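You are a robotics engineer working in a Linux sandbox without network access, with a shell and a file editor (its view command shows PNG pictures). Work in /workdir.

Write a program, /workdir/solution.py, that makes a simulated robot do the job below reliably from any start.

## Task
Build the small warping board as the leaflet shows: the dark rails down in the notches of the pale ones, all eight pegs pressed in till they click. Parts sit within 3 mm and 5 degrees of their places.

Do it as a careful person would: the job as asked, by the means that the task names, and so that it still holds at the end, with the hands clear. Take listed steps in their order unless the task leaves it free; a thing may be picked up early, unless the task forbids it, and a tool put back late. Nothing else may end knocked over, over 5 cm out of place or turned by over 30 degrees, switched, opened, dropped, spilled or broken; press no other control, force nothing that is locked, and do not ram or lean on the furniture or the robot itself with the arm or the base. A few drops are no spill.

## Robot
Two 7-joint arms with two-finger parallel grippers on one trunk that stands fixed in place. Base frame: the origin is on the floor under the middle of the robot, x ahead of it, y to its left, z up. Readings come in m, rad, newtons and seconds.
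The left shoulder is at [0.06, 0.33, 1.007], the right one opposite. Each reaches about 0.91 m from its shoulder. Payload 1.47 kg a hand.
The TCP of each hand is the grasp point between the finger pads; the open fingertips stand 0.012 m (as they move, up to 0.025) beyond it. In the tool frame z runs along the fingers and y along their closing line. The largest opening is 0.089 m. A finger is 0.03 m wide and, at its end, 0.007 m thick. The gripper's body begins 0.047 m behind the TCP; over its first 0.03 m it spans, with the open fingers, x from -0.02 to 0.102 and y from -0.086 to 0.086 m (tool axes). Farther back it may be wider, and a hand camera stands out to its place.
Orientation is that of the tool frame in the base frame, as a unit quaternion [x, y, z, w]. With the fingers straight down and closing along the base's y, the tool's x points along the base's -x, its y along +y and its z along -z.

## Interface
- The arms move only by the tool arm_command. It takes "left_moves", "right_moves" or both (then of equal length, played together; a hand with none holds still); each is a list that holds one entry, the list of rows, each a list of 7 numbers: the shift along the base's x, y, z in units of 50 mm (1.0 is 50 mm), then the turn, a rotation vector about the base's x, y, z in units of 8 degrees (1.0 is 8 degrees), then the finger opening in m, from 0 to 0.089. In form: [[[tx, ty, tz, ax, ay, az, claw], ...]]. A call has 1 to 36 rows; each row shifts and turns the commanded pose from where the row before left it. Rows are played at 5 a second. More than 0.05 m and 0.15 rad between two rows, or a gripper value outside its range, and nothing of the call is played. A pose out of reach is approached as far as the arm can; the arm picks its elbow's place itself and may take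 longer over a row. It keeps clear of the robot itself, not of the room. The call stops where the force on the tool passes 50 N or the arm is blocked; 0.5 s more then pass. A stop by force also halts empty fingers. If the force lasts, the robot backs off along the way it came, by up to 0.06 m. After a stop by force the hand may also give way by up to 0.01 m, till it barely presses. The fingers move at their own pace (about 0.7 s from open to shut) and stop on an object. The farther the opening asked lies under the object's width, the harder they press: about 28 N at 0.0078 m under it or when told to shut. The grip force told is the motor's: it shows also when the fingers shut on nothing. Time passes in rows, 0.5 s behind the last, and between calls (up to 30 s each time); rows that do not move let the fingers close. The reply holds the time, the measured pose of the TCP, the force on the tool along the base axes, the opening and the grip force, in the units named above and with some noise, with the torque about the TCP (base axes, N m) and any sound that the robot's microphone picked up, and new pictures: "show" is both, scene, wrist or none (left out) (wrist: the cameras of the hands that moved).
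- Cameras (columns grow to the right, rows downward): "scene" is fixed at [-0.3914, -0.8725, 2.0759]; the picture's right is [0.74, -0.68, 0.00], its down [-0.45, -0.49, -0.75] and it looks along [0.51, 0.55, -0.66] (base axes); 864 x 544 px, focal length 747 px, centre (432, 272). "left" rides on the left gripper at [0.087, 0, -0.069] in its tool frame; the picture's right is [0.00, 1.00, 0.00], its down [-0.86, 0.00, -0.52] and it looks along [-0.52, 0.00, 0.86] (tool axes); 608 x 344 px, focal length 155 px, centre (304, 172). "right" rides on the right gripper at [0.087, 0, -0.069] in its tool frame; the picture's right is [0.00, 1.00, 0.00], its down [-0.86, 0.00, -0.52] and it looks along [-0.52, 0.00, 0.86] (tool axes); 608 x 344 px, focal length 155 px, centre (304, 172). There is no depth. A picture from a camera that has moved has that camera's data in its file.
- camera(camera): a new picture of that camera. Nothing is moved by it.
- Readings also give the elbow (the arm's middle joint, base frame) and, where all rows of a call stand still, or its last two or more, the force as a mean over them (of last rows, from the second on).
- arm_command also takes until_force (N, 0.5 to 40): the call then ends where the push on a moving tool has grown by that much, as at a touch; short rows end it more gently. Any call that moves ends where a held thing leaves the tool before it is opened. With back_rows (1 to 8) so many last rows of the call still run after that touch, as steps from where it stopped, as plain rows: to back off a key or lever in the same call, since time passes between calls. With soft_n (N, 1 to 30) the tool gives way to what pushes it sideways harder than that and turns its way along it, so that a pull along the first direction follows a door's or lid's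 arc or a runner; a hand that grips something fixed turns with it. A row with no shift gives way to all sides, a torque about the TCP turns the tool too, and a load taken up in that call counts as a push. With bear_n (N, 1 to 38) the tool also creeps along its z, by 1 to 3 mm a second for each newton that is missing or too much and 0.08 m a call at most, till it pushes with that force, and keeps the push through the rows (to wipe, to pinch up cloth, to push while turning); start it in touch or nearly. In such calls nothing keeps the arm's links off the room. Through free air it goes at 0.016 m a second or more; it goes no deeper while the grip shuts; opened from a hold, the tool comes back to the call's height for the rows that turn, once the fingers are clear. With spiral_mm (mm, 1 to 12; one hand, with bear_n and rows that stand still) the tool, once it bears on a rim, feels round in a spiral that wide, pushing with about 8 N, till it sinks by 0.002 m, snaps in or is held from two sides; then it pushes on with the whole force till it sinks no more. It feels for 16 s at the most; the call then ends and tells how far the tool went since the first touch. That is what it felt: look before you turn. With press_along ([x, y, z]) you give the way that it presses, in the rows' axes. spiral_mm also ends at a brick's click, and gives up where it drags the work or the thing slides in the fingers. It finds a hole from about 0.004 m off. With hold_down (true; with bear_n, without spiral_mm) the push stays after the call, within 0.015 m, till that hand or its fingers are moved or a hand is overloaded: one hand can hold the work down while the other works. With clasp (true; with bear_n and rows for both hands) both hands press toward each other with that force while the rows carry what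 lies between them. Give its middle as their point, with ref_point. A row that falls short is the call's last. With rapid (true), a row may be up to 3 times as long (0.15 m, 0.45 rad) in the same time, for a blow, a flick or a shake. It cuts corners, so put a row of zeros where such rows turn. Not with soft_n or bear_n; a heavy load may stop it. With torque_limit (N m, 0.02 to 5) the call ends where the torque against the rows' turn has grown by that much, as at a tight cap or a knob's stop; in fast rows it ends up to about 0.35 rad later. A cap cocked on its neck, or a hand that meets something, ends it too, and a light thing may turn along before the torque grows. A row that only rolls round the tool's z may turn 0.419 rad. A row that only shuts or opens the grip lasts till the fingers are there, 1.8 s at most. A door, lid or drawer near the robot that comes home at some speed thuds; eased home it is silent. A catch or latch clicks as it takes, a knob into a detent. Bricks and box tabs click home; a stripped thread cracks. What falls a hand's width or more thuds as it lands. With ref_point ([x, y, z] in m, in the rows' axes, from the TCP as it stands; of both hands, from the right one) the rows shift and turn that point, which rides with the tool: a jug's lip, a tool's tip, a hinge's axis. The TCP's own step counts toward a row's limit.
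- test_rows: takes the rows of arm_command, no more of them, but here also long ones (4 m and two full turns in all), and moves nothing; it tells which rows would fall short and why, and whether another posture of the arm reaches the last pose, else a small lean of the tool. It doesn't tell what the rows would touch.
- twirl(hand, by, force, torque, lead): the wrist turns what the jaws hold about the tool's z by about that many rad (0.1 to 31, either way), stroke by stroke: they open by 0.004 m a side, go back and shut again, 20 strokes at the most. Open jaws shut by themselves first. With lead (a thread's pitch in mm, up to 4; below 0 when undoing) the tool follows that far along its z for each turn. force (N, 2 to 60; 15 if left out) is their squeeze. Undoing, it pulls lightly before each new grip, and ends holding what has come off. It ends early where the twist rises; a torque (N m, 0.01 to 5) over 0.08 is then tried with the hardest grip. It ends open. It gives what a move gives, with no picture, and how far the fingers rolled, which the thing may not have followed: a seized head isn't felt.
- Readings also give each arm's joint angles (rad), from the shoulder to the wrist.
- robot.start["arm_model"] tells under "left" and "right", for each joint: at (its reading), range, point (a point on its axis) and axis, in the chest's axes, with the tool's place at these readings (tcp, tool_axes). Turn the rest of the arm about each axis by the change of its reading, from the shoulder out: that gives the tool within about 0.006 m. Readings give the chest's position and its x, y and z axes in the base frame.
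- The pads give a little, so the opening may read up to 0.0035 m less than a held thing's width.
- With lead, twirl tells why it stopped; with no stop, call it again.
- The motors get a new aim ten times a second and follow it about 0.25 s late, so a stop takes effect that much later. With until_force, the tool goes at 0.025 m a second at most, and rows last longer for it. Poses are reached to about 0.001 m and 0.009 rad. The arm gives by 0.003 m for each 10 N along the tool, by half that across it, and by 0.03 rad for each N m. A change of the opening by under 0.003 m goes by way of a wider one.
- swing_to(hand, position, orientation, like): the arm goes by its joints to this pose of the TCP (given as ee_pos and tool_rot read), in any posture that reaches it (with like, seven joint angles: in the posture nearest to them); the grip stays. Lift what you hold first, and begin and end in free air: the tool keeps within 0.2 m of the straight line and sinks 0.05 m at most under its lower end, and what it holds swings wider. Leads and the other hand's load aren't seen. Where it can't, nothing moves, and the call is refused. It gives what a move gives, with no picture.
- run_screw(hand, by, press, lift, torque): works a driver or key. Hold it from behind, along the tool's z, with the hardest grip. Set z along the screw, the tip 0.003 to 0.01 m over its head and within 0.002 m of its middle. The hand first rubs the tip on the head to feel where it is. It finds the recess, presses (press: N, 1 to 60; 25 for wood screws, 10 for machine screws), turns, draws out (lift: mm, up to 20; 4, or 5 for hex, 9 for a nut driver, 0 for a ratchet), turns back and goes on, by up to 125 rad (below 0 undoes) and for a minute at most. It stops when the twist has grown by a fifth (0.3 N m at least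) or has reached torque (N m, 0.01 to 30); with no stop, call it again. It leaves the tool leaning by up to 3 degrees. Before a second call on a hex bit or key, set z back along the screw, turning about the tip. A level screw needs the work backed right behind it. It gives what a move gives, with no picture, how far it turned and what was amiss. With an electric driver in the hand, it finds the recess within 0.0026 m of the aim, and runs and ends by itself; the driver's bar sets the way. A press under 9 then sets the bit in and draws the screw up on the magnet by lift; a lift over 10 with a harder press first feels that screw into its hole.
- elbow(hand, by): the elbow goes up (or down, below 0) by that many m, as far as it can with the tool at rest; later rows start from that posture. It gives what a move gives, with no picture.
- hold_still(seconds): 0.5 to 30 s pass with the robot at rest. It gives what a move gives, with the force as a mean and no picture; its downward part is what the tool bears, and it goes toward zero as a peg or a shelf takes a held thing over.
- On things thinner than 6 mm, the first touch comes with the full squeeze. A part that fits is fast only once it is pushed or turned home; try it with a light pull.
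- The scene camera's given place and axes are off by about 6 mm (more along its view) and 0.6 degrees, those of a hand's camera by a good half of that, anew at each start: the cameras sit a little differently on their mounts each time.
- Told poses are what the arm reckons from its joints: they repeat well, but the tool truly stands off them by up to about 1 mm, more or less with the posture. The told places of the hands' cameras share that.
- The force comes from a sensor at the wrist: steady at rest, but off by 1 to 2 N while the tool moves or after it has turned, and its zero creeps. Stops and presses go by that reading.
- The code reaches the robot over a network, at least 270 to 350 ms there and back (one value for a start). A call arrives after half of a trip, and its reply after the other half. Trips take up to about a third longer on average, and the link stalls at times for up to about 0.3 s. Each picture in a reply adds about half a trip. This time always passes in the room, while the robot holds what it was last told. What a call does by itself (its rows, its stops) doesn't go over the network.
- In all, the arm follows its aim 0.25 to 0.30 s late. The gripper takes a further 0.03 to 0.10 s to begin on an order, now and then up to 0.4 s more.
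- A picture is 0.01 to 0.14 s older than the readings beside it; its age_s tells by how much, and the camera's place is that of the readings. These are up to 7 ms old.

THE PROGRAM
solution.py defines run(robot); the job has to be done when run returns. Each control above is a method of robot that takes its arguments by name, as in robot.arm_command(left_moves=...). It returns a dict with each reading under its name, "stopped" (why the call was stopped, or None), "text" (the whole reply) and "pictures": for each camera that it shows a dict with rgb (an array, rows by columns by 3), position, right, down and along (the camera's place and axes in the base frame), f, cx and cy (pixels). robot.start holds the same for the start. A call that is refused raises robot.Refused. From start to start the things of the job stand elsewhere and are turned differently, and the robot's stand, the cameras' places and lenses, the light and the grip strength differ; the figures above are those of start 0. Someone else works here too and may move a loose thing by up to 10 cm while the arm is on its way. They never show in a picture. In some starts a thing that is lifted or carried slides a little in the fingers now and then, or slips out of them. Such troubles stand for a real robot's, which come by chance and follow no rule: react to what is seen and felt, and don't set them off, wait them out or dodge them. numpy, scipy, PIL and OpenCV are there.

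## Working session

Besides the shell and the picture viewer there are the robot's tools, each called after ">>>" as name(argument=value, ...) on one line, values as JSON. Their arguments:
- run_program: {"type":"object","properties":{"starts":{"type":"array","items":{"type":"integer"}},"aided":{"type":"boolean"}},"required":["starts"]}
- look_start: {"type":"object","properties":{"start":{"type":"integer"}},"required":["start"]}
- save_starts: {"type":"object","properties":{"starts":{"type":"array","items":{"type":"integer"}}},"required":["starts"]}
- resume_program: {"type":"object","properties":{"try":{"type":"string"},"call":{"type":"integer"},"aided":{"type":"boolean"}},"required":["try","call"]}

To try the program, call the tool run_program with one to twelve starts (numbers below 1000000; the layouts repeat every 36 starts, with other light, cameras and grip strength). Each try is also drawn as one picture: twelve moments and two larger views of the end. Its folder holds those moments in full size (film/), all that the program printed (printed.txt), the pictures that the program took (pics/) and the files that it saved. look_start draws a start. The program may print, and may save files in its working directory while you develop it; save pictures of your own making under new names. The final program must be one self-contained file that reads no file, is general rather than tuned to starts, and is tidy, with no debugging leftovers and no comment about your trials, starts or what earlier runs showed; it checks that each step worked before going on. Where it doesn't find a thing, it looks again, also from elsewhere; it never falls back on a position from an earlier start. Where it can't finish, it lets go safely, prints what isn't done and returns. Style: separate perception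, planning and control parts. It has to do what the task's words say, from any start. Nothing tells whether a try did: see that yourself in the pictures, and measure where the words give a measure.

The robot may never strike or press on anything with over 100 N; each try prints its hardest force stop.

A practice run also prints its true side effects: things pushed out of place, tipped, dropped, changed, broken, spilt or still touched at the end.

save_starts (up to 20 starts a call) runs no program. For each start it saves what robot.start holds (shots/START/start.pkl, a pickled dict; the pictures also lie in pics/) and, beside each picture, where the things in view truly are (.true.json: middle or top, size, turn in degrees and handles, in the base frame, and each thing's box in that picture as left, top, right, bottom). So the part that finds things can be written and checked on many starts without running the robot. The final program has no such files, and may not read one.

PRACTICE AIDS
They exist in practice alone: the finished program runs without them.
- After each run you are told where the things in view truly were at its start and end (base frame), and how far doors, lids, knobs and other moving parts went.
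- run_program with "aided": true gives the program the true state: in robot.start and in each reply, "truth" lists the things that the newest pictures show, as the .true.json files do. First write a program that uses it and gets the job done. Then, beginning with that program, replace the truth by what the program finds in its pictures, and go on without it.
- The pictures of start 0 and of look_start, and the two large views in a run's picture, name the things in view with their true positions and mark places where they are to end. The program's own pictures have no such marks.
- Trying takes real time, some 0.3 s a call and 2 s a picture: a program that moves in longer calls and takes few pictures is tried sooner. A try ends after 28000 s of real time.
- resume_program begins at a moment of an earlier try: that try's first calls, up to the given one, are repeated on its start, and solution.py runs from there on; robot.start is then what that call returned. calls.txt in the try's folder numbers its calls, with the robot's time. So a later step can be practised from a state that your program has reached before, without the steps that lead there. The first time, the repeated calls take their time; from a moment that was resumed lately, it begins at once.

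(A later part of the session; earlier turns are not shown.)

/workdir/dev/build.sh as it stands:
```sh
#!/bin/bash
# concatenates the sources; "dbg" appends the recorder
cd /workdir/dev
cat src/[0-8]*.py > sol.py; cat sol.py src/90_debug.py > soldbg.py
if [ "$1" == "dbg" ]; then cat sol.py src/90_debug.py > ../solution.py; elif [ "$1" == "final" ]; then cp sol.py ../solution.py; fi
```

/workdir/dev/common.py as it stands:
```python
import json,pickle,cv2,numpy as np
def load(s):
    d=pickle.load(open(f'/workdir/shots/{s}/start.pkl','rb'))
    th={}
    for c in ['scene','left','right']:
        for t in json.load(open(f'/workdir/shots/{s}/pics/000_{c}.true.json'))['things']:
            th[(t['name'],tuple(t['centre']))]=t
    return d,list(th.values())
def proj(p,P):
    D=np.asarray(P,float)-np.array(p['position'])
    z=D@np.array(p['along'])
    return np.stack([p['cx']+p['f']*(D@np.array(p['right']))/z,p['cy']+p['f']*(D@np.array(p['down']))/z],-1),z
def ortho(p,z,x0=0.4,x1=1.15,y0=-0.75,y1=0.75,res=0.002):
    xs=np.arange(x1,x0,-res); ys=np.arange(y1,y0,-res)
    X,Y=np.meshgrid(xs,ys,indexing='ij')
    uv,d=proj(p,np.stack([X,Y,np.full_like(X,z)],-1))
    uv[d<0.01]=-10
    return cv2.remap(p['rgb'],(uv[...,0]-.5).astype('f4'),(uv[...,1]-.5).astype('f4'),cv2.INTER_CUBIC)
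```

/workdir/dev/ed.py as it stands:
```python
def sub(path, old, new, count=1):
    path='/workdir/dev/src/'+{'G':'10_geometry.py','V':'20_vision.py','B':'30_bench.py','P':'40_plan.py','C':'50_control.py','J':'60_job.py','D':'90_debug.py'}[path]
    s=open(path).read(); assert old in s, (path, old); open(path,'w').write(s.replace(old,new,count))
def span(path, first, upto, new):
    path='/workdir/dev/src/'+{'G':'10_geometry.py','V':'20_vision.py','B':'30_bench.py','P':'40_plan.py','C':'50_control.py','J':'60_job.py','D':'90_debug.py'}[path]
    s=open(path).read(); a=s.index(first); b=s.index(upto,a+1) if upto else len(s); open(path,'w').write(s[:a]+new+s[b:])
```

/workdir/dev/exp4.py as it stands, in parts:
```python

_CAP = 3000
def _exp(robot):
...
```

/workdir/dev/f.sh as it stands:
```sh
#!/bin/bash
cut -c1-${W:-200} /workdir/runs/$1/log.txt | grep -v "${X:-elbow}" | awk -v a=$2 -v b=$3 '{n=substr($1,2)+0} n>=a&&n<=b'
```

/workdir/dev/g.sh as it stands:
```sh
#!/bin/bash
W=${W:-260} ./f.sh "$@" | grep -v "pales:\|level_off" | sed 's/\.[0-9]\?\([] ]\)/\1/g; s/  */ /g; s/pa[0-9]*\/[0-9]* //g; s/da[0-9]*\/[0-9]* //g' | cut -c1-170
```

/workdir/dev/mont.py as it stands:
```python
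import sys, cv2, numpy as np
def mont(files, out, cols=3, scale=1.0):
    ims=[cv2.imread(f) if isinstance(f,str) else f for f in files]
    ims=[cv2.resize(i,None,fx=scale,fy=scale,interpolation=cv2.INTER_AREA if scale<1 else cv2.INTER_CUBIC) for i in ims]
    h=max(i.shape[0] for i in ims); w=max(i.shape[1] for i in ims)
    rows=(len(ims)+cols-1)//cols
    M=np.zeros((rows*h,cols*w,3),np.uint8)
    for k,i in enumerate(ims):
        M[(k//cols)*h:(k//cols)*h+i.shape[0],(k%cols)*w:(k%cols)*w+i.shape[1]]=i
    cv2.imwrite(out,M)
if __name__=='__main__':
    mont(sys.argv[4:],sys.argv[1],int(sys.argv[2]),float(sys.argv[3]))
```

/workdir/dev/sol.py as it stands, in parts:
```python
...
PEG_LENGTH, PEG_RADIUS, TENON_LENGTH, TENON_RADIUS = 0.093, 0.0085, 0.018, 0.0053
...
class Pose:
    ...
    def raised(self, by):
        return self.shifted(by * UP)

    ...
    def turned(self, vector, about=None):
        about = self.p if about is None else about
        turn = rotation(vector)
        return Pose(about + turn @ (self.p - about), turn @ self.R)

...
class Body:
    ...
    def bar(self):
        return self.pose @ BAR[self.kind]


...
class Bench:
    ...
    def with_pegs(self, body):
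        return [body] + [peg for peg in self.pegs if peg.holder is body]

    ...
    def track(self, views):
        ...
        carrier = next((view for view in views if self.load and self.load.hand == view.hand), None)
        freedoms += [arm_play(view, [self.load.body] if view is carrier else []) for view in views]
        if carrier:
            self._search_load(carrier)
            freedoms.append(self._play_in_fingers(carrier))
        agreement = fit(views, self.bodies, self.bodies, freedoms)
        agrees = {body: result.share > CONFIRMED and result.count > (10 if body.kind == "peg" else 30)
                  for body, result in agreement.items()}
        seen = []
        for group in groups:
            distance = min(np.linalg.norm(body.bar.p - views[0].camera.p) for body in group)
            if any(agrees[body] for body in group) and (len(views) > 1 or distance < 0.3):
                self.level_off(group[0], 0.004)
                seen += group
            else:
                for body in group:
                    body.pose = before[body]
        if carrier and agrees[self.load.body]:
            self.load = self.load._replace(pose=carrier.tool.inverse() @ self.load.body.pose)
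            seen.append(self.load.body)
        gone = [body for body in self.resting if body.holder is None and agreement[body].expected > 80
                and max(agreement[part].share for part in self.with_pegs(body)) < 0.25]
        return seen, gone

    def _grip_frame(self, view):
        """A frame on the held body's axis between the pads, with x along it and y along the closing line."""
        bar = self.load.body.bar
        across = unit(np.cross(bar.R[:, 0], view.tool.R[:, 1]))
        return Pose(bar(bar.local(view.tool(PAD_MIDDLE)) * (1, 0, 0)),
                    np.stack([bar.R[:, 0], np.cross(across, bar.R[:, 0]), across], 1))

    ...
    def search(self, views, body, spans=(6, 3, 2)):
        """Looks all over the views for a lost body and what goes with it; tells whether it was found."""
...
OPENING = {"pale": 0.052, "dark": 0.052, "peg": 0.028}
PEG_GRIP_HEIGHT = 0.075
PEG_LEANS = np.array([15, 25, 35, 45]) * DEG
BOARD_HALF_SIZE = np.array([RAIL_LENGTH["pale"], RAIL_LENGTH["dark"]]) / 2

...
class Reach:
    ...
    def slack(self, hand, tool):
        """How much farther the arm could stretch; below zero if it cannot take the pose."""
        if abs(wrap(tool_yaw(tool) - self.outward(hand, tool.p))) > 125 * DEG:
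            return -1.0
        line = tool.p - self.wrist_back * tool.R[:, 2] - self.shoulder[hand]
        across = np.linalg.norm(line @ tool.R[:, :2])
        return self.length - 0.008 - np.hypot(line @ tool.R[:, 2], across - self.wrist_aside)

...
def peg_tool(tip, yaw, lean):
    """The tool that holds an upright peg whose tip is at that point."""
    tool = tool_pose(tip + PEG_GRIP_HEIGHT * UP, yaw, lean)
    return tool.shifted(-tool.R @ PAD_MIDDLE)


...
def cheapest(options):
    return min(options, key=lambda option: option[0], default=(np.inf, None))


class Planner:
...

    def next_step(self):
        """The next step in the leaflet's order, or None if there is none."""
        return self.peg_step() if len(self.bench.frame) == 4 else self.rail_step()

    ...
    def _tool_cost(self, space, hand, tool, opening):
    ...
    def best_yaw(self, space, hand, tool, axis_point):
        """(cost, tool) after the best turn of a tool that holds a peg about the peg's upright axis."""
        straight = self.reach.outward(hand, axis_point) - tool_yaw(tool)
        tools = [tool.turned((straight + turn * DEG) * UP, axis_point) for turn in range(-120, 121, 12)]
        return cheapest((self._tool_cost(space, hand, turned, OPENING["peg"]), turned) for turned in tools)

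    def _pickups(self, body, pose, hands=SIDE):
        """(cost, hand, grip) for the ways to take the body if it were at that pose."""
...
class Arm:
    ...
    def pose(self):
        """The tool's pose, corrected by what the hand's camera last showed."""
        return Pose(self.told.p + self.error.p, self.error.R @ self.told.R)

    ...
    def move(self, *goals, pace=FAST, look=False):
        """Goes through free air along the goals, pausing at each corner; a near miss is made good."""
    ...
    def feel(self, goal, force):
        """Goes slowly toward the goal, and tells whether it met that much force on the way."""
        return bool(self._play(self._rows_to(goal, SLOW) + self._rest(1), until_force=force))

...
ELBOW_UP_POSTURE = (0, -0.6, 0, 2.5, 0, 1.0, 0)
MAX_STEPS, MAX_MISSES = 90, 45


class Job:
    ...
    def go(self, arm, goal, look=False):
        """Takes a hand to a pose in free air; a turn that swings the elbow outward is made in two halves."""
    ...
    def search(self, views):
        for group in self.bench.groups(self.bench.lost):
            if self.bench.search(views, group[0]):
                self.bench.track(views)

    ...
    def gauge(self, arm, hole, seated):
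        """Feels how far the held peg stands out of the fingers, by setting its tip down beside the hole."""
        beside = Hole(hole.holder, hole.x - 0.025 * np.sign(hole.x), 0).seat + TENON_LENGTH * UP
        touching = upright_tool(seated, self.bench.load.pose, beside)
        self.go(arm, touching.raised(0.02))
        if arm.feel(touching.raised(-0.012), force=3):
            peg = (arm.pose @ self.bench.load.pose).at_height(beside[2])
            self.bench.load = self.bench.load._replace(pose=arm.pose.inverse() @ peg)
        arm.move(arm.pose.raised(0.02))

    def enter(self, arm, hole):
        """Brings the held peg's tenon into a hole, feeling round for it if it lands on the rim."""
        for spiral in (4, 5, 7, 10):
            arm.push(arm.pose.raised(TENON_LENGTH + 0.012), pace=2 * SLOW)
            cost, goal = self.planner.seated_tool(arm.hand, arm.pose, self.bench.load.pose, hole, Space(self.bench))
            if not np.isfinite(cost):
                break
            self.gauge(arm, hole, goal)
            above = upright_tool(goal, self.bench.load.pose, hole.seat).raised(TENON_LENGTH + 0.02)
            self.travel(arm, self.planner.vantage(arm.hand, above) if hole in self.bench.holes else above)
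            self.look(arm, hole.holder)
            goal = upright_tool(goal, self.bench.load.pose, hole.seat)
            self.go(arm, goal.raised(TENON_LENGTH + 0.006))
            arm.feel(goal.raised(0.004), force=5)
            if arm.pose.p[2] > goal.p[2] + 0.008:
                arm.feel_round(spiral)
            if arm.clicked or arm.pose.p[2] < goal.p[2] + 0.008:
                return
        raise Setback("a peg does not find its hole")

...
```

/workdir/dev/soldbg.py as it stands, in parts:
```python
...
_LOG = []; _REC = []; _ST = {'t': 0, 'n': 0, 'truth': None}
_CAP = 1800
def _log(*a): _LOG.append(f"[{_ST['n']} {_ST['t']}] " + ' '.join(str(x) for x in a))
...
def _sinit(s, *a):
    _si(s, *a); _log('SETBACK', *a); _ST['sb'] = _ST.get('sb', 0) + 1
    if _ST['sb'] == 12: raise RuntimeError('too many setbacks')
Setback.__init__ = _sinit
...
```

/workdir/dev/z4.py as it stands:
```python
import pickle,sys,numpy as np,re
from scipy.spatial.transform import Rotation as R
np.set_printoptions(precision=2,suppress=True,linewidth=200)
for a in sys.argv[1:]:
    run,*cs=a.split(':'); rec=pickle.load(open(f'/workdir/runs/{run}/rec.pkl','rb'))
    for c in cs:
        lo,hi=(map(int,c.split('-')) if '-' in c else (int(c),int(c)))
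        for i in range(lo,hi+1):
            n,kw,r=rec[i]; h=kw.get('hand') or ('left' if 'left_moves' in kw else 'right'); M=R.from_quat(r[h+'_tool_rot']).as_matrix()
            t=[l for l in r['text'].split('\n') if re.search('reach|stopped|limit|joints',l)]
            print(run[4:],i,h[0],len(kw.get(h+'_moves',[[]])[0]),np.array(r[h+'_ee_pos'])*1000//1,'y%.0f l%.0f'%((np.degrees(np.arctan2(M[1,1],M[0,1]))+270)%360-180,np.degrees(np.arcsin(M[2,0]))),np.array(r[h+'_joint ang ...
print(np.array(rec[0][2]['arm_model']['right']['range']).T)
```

```bash
cd /workdir/dev; export OMP_NUM_THREADS=1; grep ' table ' ../runs/026_start226/log.txt | cut -c1-130; python - <<'E'
import pickle,cv2,numpy as np,re
from mont import mont
np.set_printoptions(precision=1,suppress=True)
rec=pickle.load(open('/workdir/runs/026_start226/rec.pkl','rb')); ims=[]
for i in range(265,275):
    n,kw,r=rec[i]; m=np.array(kw.get('left_moves',[[[0]*7]])[0]).sum(0); print(i,m[:3]*50,m[3:6]*8,r['left_ee_pos'],r['left_force'],r['left_moment'],r['left_elbow'],r['right_ee_pos'][:2],(r['stopped'] or '')[30:70])
for i in (258,266,278):
    for p in rec[i][2]['pictures'].values(): ims.append(np.ascontiguousarray(p['rgb'][:,80:530,::-1]))
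mont(ims,'a.png',3)
E
```

```text
[33 86.2] table 0.7392 [[ 495.  -395. ] [ 857.8  424.5]] Area([905.  320.  739.2]y0.0 [100.  247.5]) err None None None None
265 [ 0.  0. 20.] [-0. -0.  0.] [0.6606, 0.1143, 0.8595] [-0.2, 0.0, -0.2] [0.0, -0.03, -0.01] [0.2411, 0.2771, 1.238] [0.3397, -0.3596] 
266 [ -8.5 -59.7   0. ] [-0.   0.2  0. ] [0.6521, 0.0541, 0.8595] [-0.2, 0.0, -0.2] [-0.01, -0.02, 0.01] [0.2449, 0.2551, 1.2279] [0.3396, -0.3596] 
267 [ 33.7  60.4 -12.6] [1.  3.1 0. ] [0.6892, 0.1127, 0.8597] [-0.4, -1.6, 13.7] [-0.11, 0.11, 0.01] [0.2651, 0.2733, 1.2148] [0.3393, -0.3598] 
268 [ -3.4   1.9 -12.8] [0.6 0.8 0.1] [0.6882, 0.1132, 0.8523] [1.2, -2.6, 18.8] [-0.18, 0.04, 0.01] [0.267, 0.2721, 1.2132] [0.3392, -0.3597] 
269 [ 0.  0. 30.] [-0. -0.  0.] [0.6828, 0.1164, 0.8638] [0.0, -0.1, -0.3] [0.02, 0.0, -0.01] [0.263, 0.2731, 1.217] [0.3396, -0.3596] 
270 [ 35.8 186.4 -16.4] [ 0.5  0.7 62.1] [0.7209, 0.3021, 0.854] [1.5, -2.3, 5.9] [-0.23, -0.09, 0.04] [0.282, 0.2883, 1.2011] [0.3396, -0.3597] 
271 [ 3.1 -2.5 11.9] [ 1.1 -0.9 -0.2] [0.7219, 0.3003, 0.8594] [0.0, -0.1, -0.3] [0.02, -0.01, -0.01] [0.2799, 0.2839, 1.202] [0.3396, -0.3596] 
272 [   0.    0. -100.] [ 0.  0. -0.] [0.7216, 0.3002, 0.8543] [0.0, 0.2, 0.1] [0.0, -0.01, 0.01] [0.2809, 0.2841, 1.201] [0.3396, -0.3596] the force on the tool changed by as much
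273 [0. 0. 0.] [0. 0. 0.] [0.7217, 0.3001, 0.8543] [0.1, 0.1, 0.1] [-0.01, 0.01, 0.01] [0.2822, 0.284, 1.2] [0.3396, -0.3596] 
274 [ 0.1 -0.1 55. ] [ 0.  0. -0.] [0.7213, 0.3004, 0.9091] [0.0, 0.0, 0.1] [0.01, 0.0, 0.0] [0.27, 0.2869, 1.2131] [0.3396, -0.3596] 
```

View /workdir/dev/a.png

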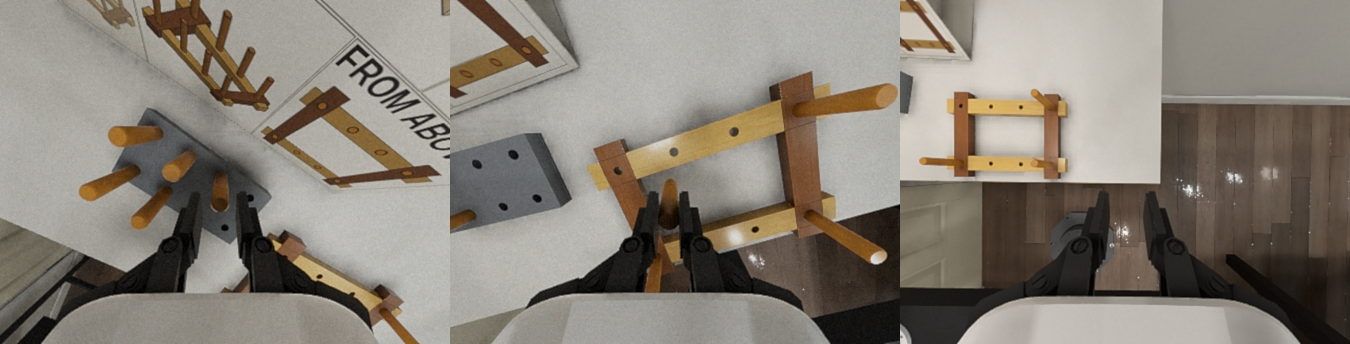

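```bash
cd /workdir/dev; export OMP_NUM_THREADS=1; cat > e1.py <<'E'
from ed import *
sub('J','MAX_STEPS, MAX_MISSES = 90, 45\n','''MAX_STEPS, MAX_MISSES = 90, 45
HOVER = 0.025  # the room under a carried peg, enough for it to slide in the fingers
''')
sub('J','''        self.go(arm, touching.raised(0.02))
        if arm.feel(touching.raised(-0.012), force=3):''','''        self.go(arm, touching.raised(HOVER))
        if arm.feel(touching.raised(-HOVER), force=3):''')
sub('J','arm.move(arm.pose.raised(0.02))\n\n    def enter','arm.move(arm.pose.raised(HOVER))\n\n    def enter')
sub('J','arm.pose.raised(TENON_LENGTH + 0.012)','arm.pose.raised(TENON_LENGTH + HOVER - 0.003)')
sub('J','.raised(TENON_LENGTH + 0.02)','.raised(TENON_LENGTH + HOVER)')
sub('J','self.go(arm, goal.raised(TENON_LENGTH + 0.006))','self.go(arm, goal.raised(TENON_LENGTH + HOVER - 0.003))')
sub('B','''        seen = []
        for group in groups:
            distance = min(np.linalg.norm(body.bar.p - views[0].camera.p) for body in group)
            if any(agrees[body] for body in group) and (len(views) > 1 or distance < 0.3):''','''        seen, gone = [], [body for body in self.resting if body.holder is None and self._is_gone(body, agreement)]
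        for group in groups:
            is_near = len(views) > 1 or min(np.linalg.norm(body.bar.p - views[0].camera.p) for body in group) < 0.3
            if is_near and any(agrees[body] and (body.holder or body) not in gone for body in group):''')
sub('B','''        gone = [body for body in self.resting if body.holder is None and agreement[body].expected > 80
                and max(agreement[part].share for part in self.with_pegs(body)) < 0.25]
        return seen, gone
''','''        return seen, gone

    def _is_gone(self, body, agreement):
        """Whether a body is plainly not in its place; its pegs vouch for it only if none of them is amiss."""
        own, *pegs = (agreement[part] for part in self.with_pegs(body))
        vouched = any(peg.share >= 0.25 for peg in pegs) and all(peg.share > 0.1 for peg in pegs if peg.expected > 40)
        return own.expected > 80 and own.share < 0.25 and not vouched
''')
E
python e1.py; ./build.sh; python - <<'E'
import re,glob
# how often would the new rule have flagged a stand that the old one did not?
for f in sorted(glob.glob('/workdir/runs/02[0-6]*/log.txt')):
    n=[]
    for l in open(f):
        m=re.search(r' st(\d+)/(\d+)',l)
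        if m and int(m[1])<25 and int(m[2])>80 and 'gone [' not in l: n.append(l.split()[0][1:])
    if n: print(f.split('/')[-2],len(n),n[:4])
E
./g.sh 026_start235 519 529 | grep -v track; python z4.py 026_start235:527-529 | sed 's/[a-z]* joints allow a turn about the tool.s z of: \[[^]]*\]//; s/hand out of reach, approached as far as the arm can//' | cut -c10-170; grep "next_step.*Drag" ../runs/026_start235/log.txt | sed 's/\.[0-9]\?\([] ]\)/\1/g; s/  */ /g; s/next_step//' | cut -c1-110
```

```text
026_start226 44 ['278', '284', '284', '287']
[520 1291] search 5.3s True peg[802 112 748]ax[-3 -9 -0 ] in None err None
[520 1291] next_step 0.1s Insert(peg[803 112 749 ]ax[-3 -9 0 ] right [21 0 81]y0l-45 Hole(pale[705 -7 750]y-90 0.0380 0))
[525 1313] feel False off [-0 -0 -0] F [-0 0 0]
[528 1322] EXTRA {'right hand out of reach, approached as far as the arm can': 'row 19 (row 19: the arm is stretched; short by 0.008 m and 0.105 rad)'}
[529 1323] EXTRA {'right hand out of reach, approached as far as the arm can': 'row 1 (row 1: the arm is stretched; short by 0.007 m and 0.087 rad)'}
[529 1323] SETBACK the right arm does not reach its goal
527 r 5 [776.  33. 800.] y73 l45 [ 0.34  1.19  0.04  0.88  0.9   0.76 -1.51] 0.0168 
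528 r 22 [687.  -6. 858.] y117 l-40 [ 0.81  1.33 -0.55  0.42 -0.14  1.54 -1.4 ] 0.0168 right : row 19 (row 19: the arm is stretched; short by 0.008 m and 0.105 r
529 r 2 [688.  -6. 858.] y118 l-41 [ 0.81  1.34 -0.56  0.42 -0.16  1.54 -1.4 ] 0.0168 right : row 1 (row 1: the arm is stretched; short by 0.007 m and 0.087 rad)
2.02 -3.05 -0.05 -3.05 -1.66 -3.05]
2.06  3.05  3.16  3.05  3.11  3.05]]
[204 462]  0.8s Drag(peg[630 145 745]ax[ 8 -2 3] left [33 -1 41 ]y-79 [10 28 -3])
[219 501]  0.9s Drag(peg[630 145 745]ax[ 8 -2 3] left [36 -3 60]y39 [10 28 -3])
[235 542]  0.9s Drag(peg[626 145 744]ax[ 9 -2 3] left [36 1 59]y38 [10 28 -3])
[252 584]  1.0s Drag(peg[629 155 744]ax[ 9 -2 3] left [ 14 0 114]y-126l14 [-16 4 -3])
[265 622]  2.0s Drag(peg[628 155 744]ax[ 9 -2 3] left [33 5 69 ]y0 [ 8 28 -3])
[277 657]  2.4s Drag(peg[628 155 744]ax[ 9 -2 3] left [34 6 68]y76 [ 8 28 -3])
[290 696]  0.9s Drag(peg[640 252 749 ]ax[ 9 -1 0 ] left [36 -2 28]y65 [ -4 -29 -4 ])
[374 903]  1.0s Drag(peg[778 186 749 ]ax[-2 -9 0 ] left [36 3 29]y-61 [29 -7 -4 ])
[390 944]  1.2s Drag(peg[794 182 749 ]ax[-2 -9 0 ] left [ 19 -2 -12 ]y-65 [ -4 -16 3 ])
[403 980]  1.1s Drag(peg[792 173 749 ]ax[-2 -9 -0 ] left [35 11 24]y-40 [29 -7 -4 ])
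[418 1020]  0.7s Drag(peg[809 168 749 ]ax[-2 -9 0 ] left [ 18 7 -13]y-44 [ -4 -16 3 ])
[432 1057]  0.7s Drag(peg[803 157 749 ]ax[-2 -9 0 ] left [ 18 7 -13]y-44 [ -3 -16 3 ])
[446 1094]  0.6s Drag(peg[799 146 749 ]ax[-2 -9 0 ] left [35 -1 22]y-26 [-29 6 -4 ])
[462 1135]  0.8s Drag(peg[782 149 749 ]ax[-2 -9 0 ] left [ 19 -2 -11]y-64 [ -3 -16 3 ])
[476 1173]  0.8s Drag(peg[778 139 749 ]ax[-2 -9 0 ] left [35 8 22]y-26 [29 -6 -4 ])
[492 1215]  0.7s Drag(peg[798 134 749 ]ax[-2 -9 0 ] left [ 19 -2 105]y-64 [ 3 16 3 ])
[506 1251]  0.7s Drag(peg[804 147 749 ]ax[-2 -9 0 ] left [ 19 -2 -12]y-64 [ -9 -39 3 ])
```

```bash
cd /workdir/dev; export OMP_NUM_THREADS=1; cat > e1.py <<'E'
from ed import *
sub('J','''HOVER = 0.025  # the room under a carried peg, enough for it to slide in the fingers
''','')
sub('P','''PEG_GRIP_HEIGHT = 0.075
''','''PEG_GRIP_HEIGHT = 0.075
HOVER = 0.025  # the room under a carried peg, in case it slides in the fingers
''')
sub('P','''        return cheapest((self._tool_cost(space, hand, turned, OPENING["peg"]), turned) for turned in tools)
''','''        return cheapest((self._tool_cost(space, hand, turned, OPENING["peg"]), turned) for turned in tools
                        if self.reach.slack(hand, turned.raised(TENON_LENGTH + HOVER)) > -0.002)
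''')
sub('D',"_ST['sb'] == 12","_ST['sb'] == 25")
sub('D',"_CAP = 1800","_CAP = 3000")
E
python e1.py; ./build.sh dbg; grep -n "best_yaw" sol.py; python t_plan.py 4 10 19 | grep "|" | cut -c1-200
```

```text
548:        score, best_yaw, found = np.max(scores, 0), yaws[np.argmax(scores, 0)], []
551:            found.append((float(score[cell]), cls.X[cell], cls.Y[cell], best_yaw[cell]))
552:            score[inside(cls.X - cls.X[cell], cls.Y - cls.Y[cell], best_yaw[cell], 0.005)] = -1
1175:    def best_yaw(self, space, hand, tool, axis_point):
1187:                       for cost, tool in [self.best_yaw(space, hand, peg_tool(pose.p, 0, lean), pose.p)]]
1335:        return self.best_yaw(space, hand, upright_tool(tool, in_hand, hole.seat), hole.seat)Traceback (most recent call last):
  File "/workdir/dev/t_plan.py", line 48, in <module>
    for s in (map(int,sys.argv[1:]) if len(sys.argv)>1 else range(36)): dry(s,len(sys.argv)>1)
                                                                        ~~~^^^^^^^^^^^^^^^^^^^
  File "/workdir/dev/t_plan.py", line 45, in dry
    d,b=bench_of(s); P=Planner(b,Reach(d)); t0=time.time(); out=play(b,P,verbose); c=P.board()
                                                                ~~~~^^^^^^^^^^^^^
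  File "/workdir/dev/t_plan.py", line 30, in play
    st=P.next_step()
  File "/workdir/dev/soldbg.py", line 2099, in g
    t = _tm.process_time(); r = f(self, *a, **k); _ST['dt'] = _tm.process_time() - t
                                ~^^^^^^^^^^^^^^^
  File "/workdir/dev/soldbg.py", line 1030, in next_step
    return self.peg_step() if len(self.bench.frame) == 4 else self.rail_step()
           ~~~~~~~~~~~~~^^
  File "/workdir/dev/soldbg.py", line 1401, in peg_step
    handling, step = self._insert(peg, peg.pose, [hole], [hand])
                     ~~~~~~~~~~~~^^^^^^^^^^^^^^^^^^^^^^^^^^^^^^^
  File "/workdir/dev/soldbg.py", line 1355, in _insert
    for cost, hand, grip in self._pickups(peg, pose, hands) if grip.R[2, 2] < -np.cos(48 * DEG)
                            ~~~~~~~~~~~~~^^^^^^^^^^^^^^^^^^
  File "/workdir/dev/soldbg.py", line 1186, in _pickups
    options = [(cost + 2 * lean, hand, pose.inverse() @ tool) for hand in hands for lean in PEG_LEANS
                                       ~~~~~~~~~~~~~~~^~~~~~
  File "/workdir/dev/soldbg.py", line 95, in __matmul__
    axes = self.R @ other.R
                    ^^^^^^^
AttributeError: 'NoneType' object has no attribute 'R'
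```

```bash
cd /workdir/dev; export OMP_NUM_THREADS=1; cat > e1.py <<'E'
from ed import *
sub('P','''peg_tool(pose.p, 0, lean), pose.p)]]''','''peg_tool(pose.p, 0, lean), pose.p)] if tool]''')
E
python e1.py; ./build.sh dbg; (python t_plan.py > p0.txt & python t_drop.py 0 100 1 > d0.txt; wait); grep -c . p0.txt; grep "NONE\|NOPRESS" p0.txt; grep -c " ok " d0.txt; grep BAD d0.txt
```

```text
36
97
26 BAD NONE 4s
92 BAD NONE 3s
93 BAD NONE 25s
```

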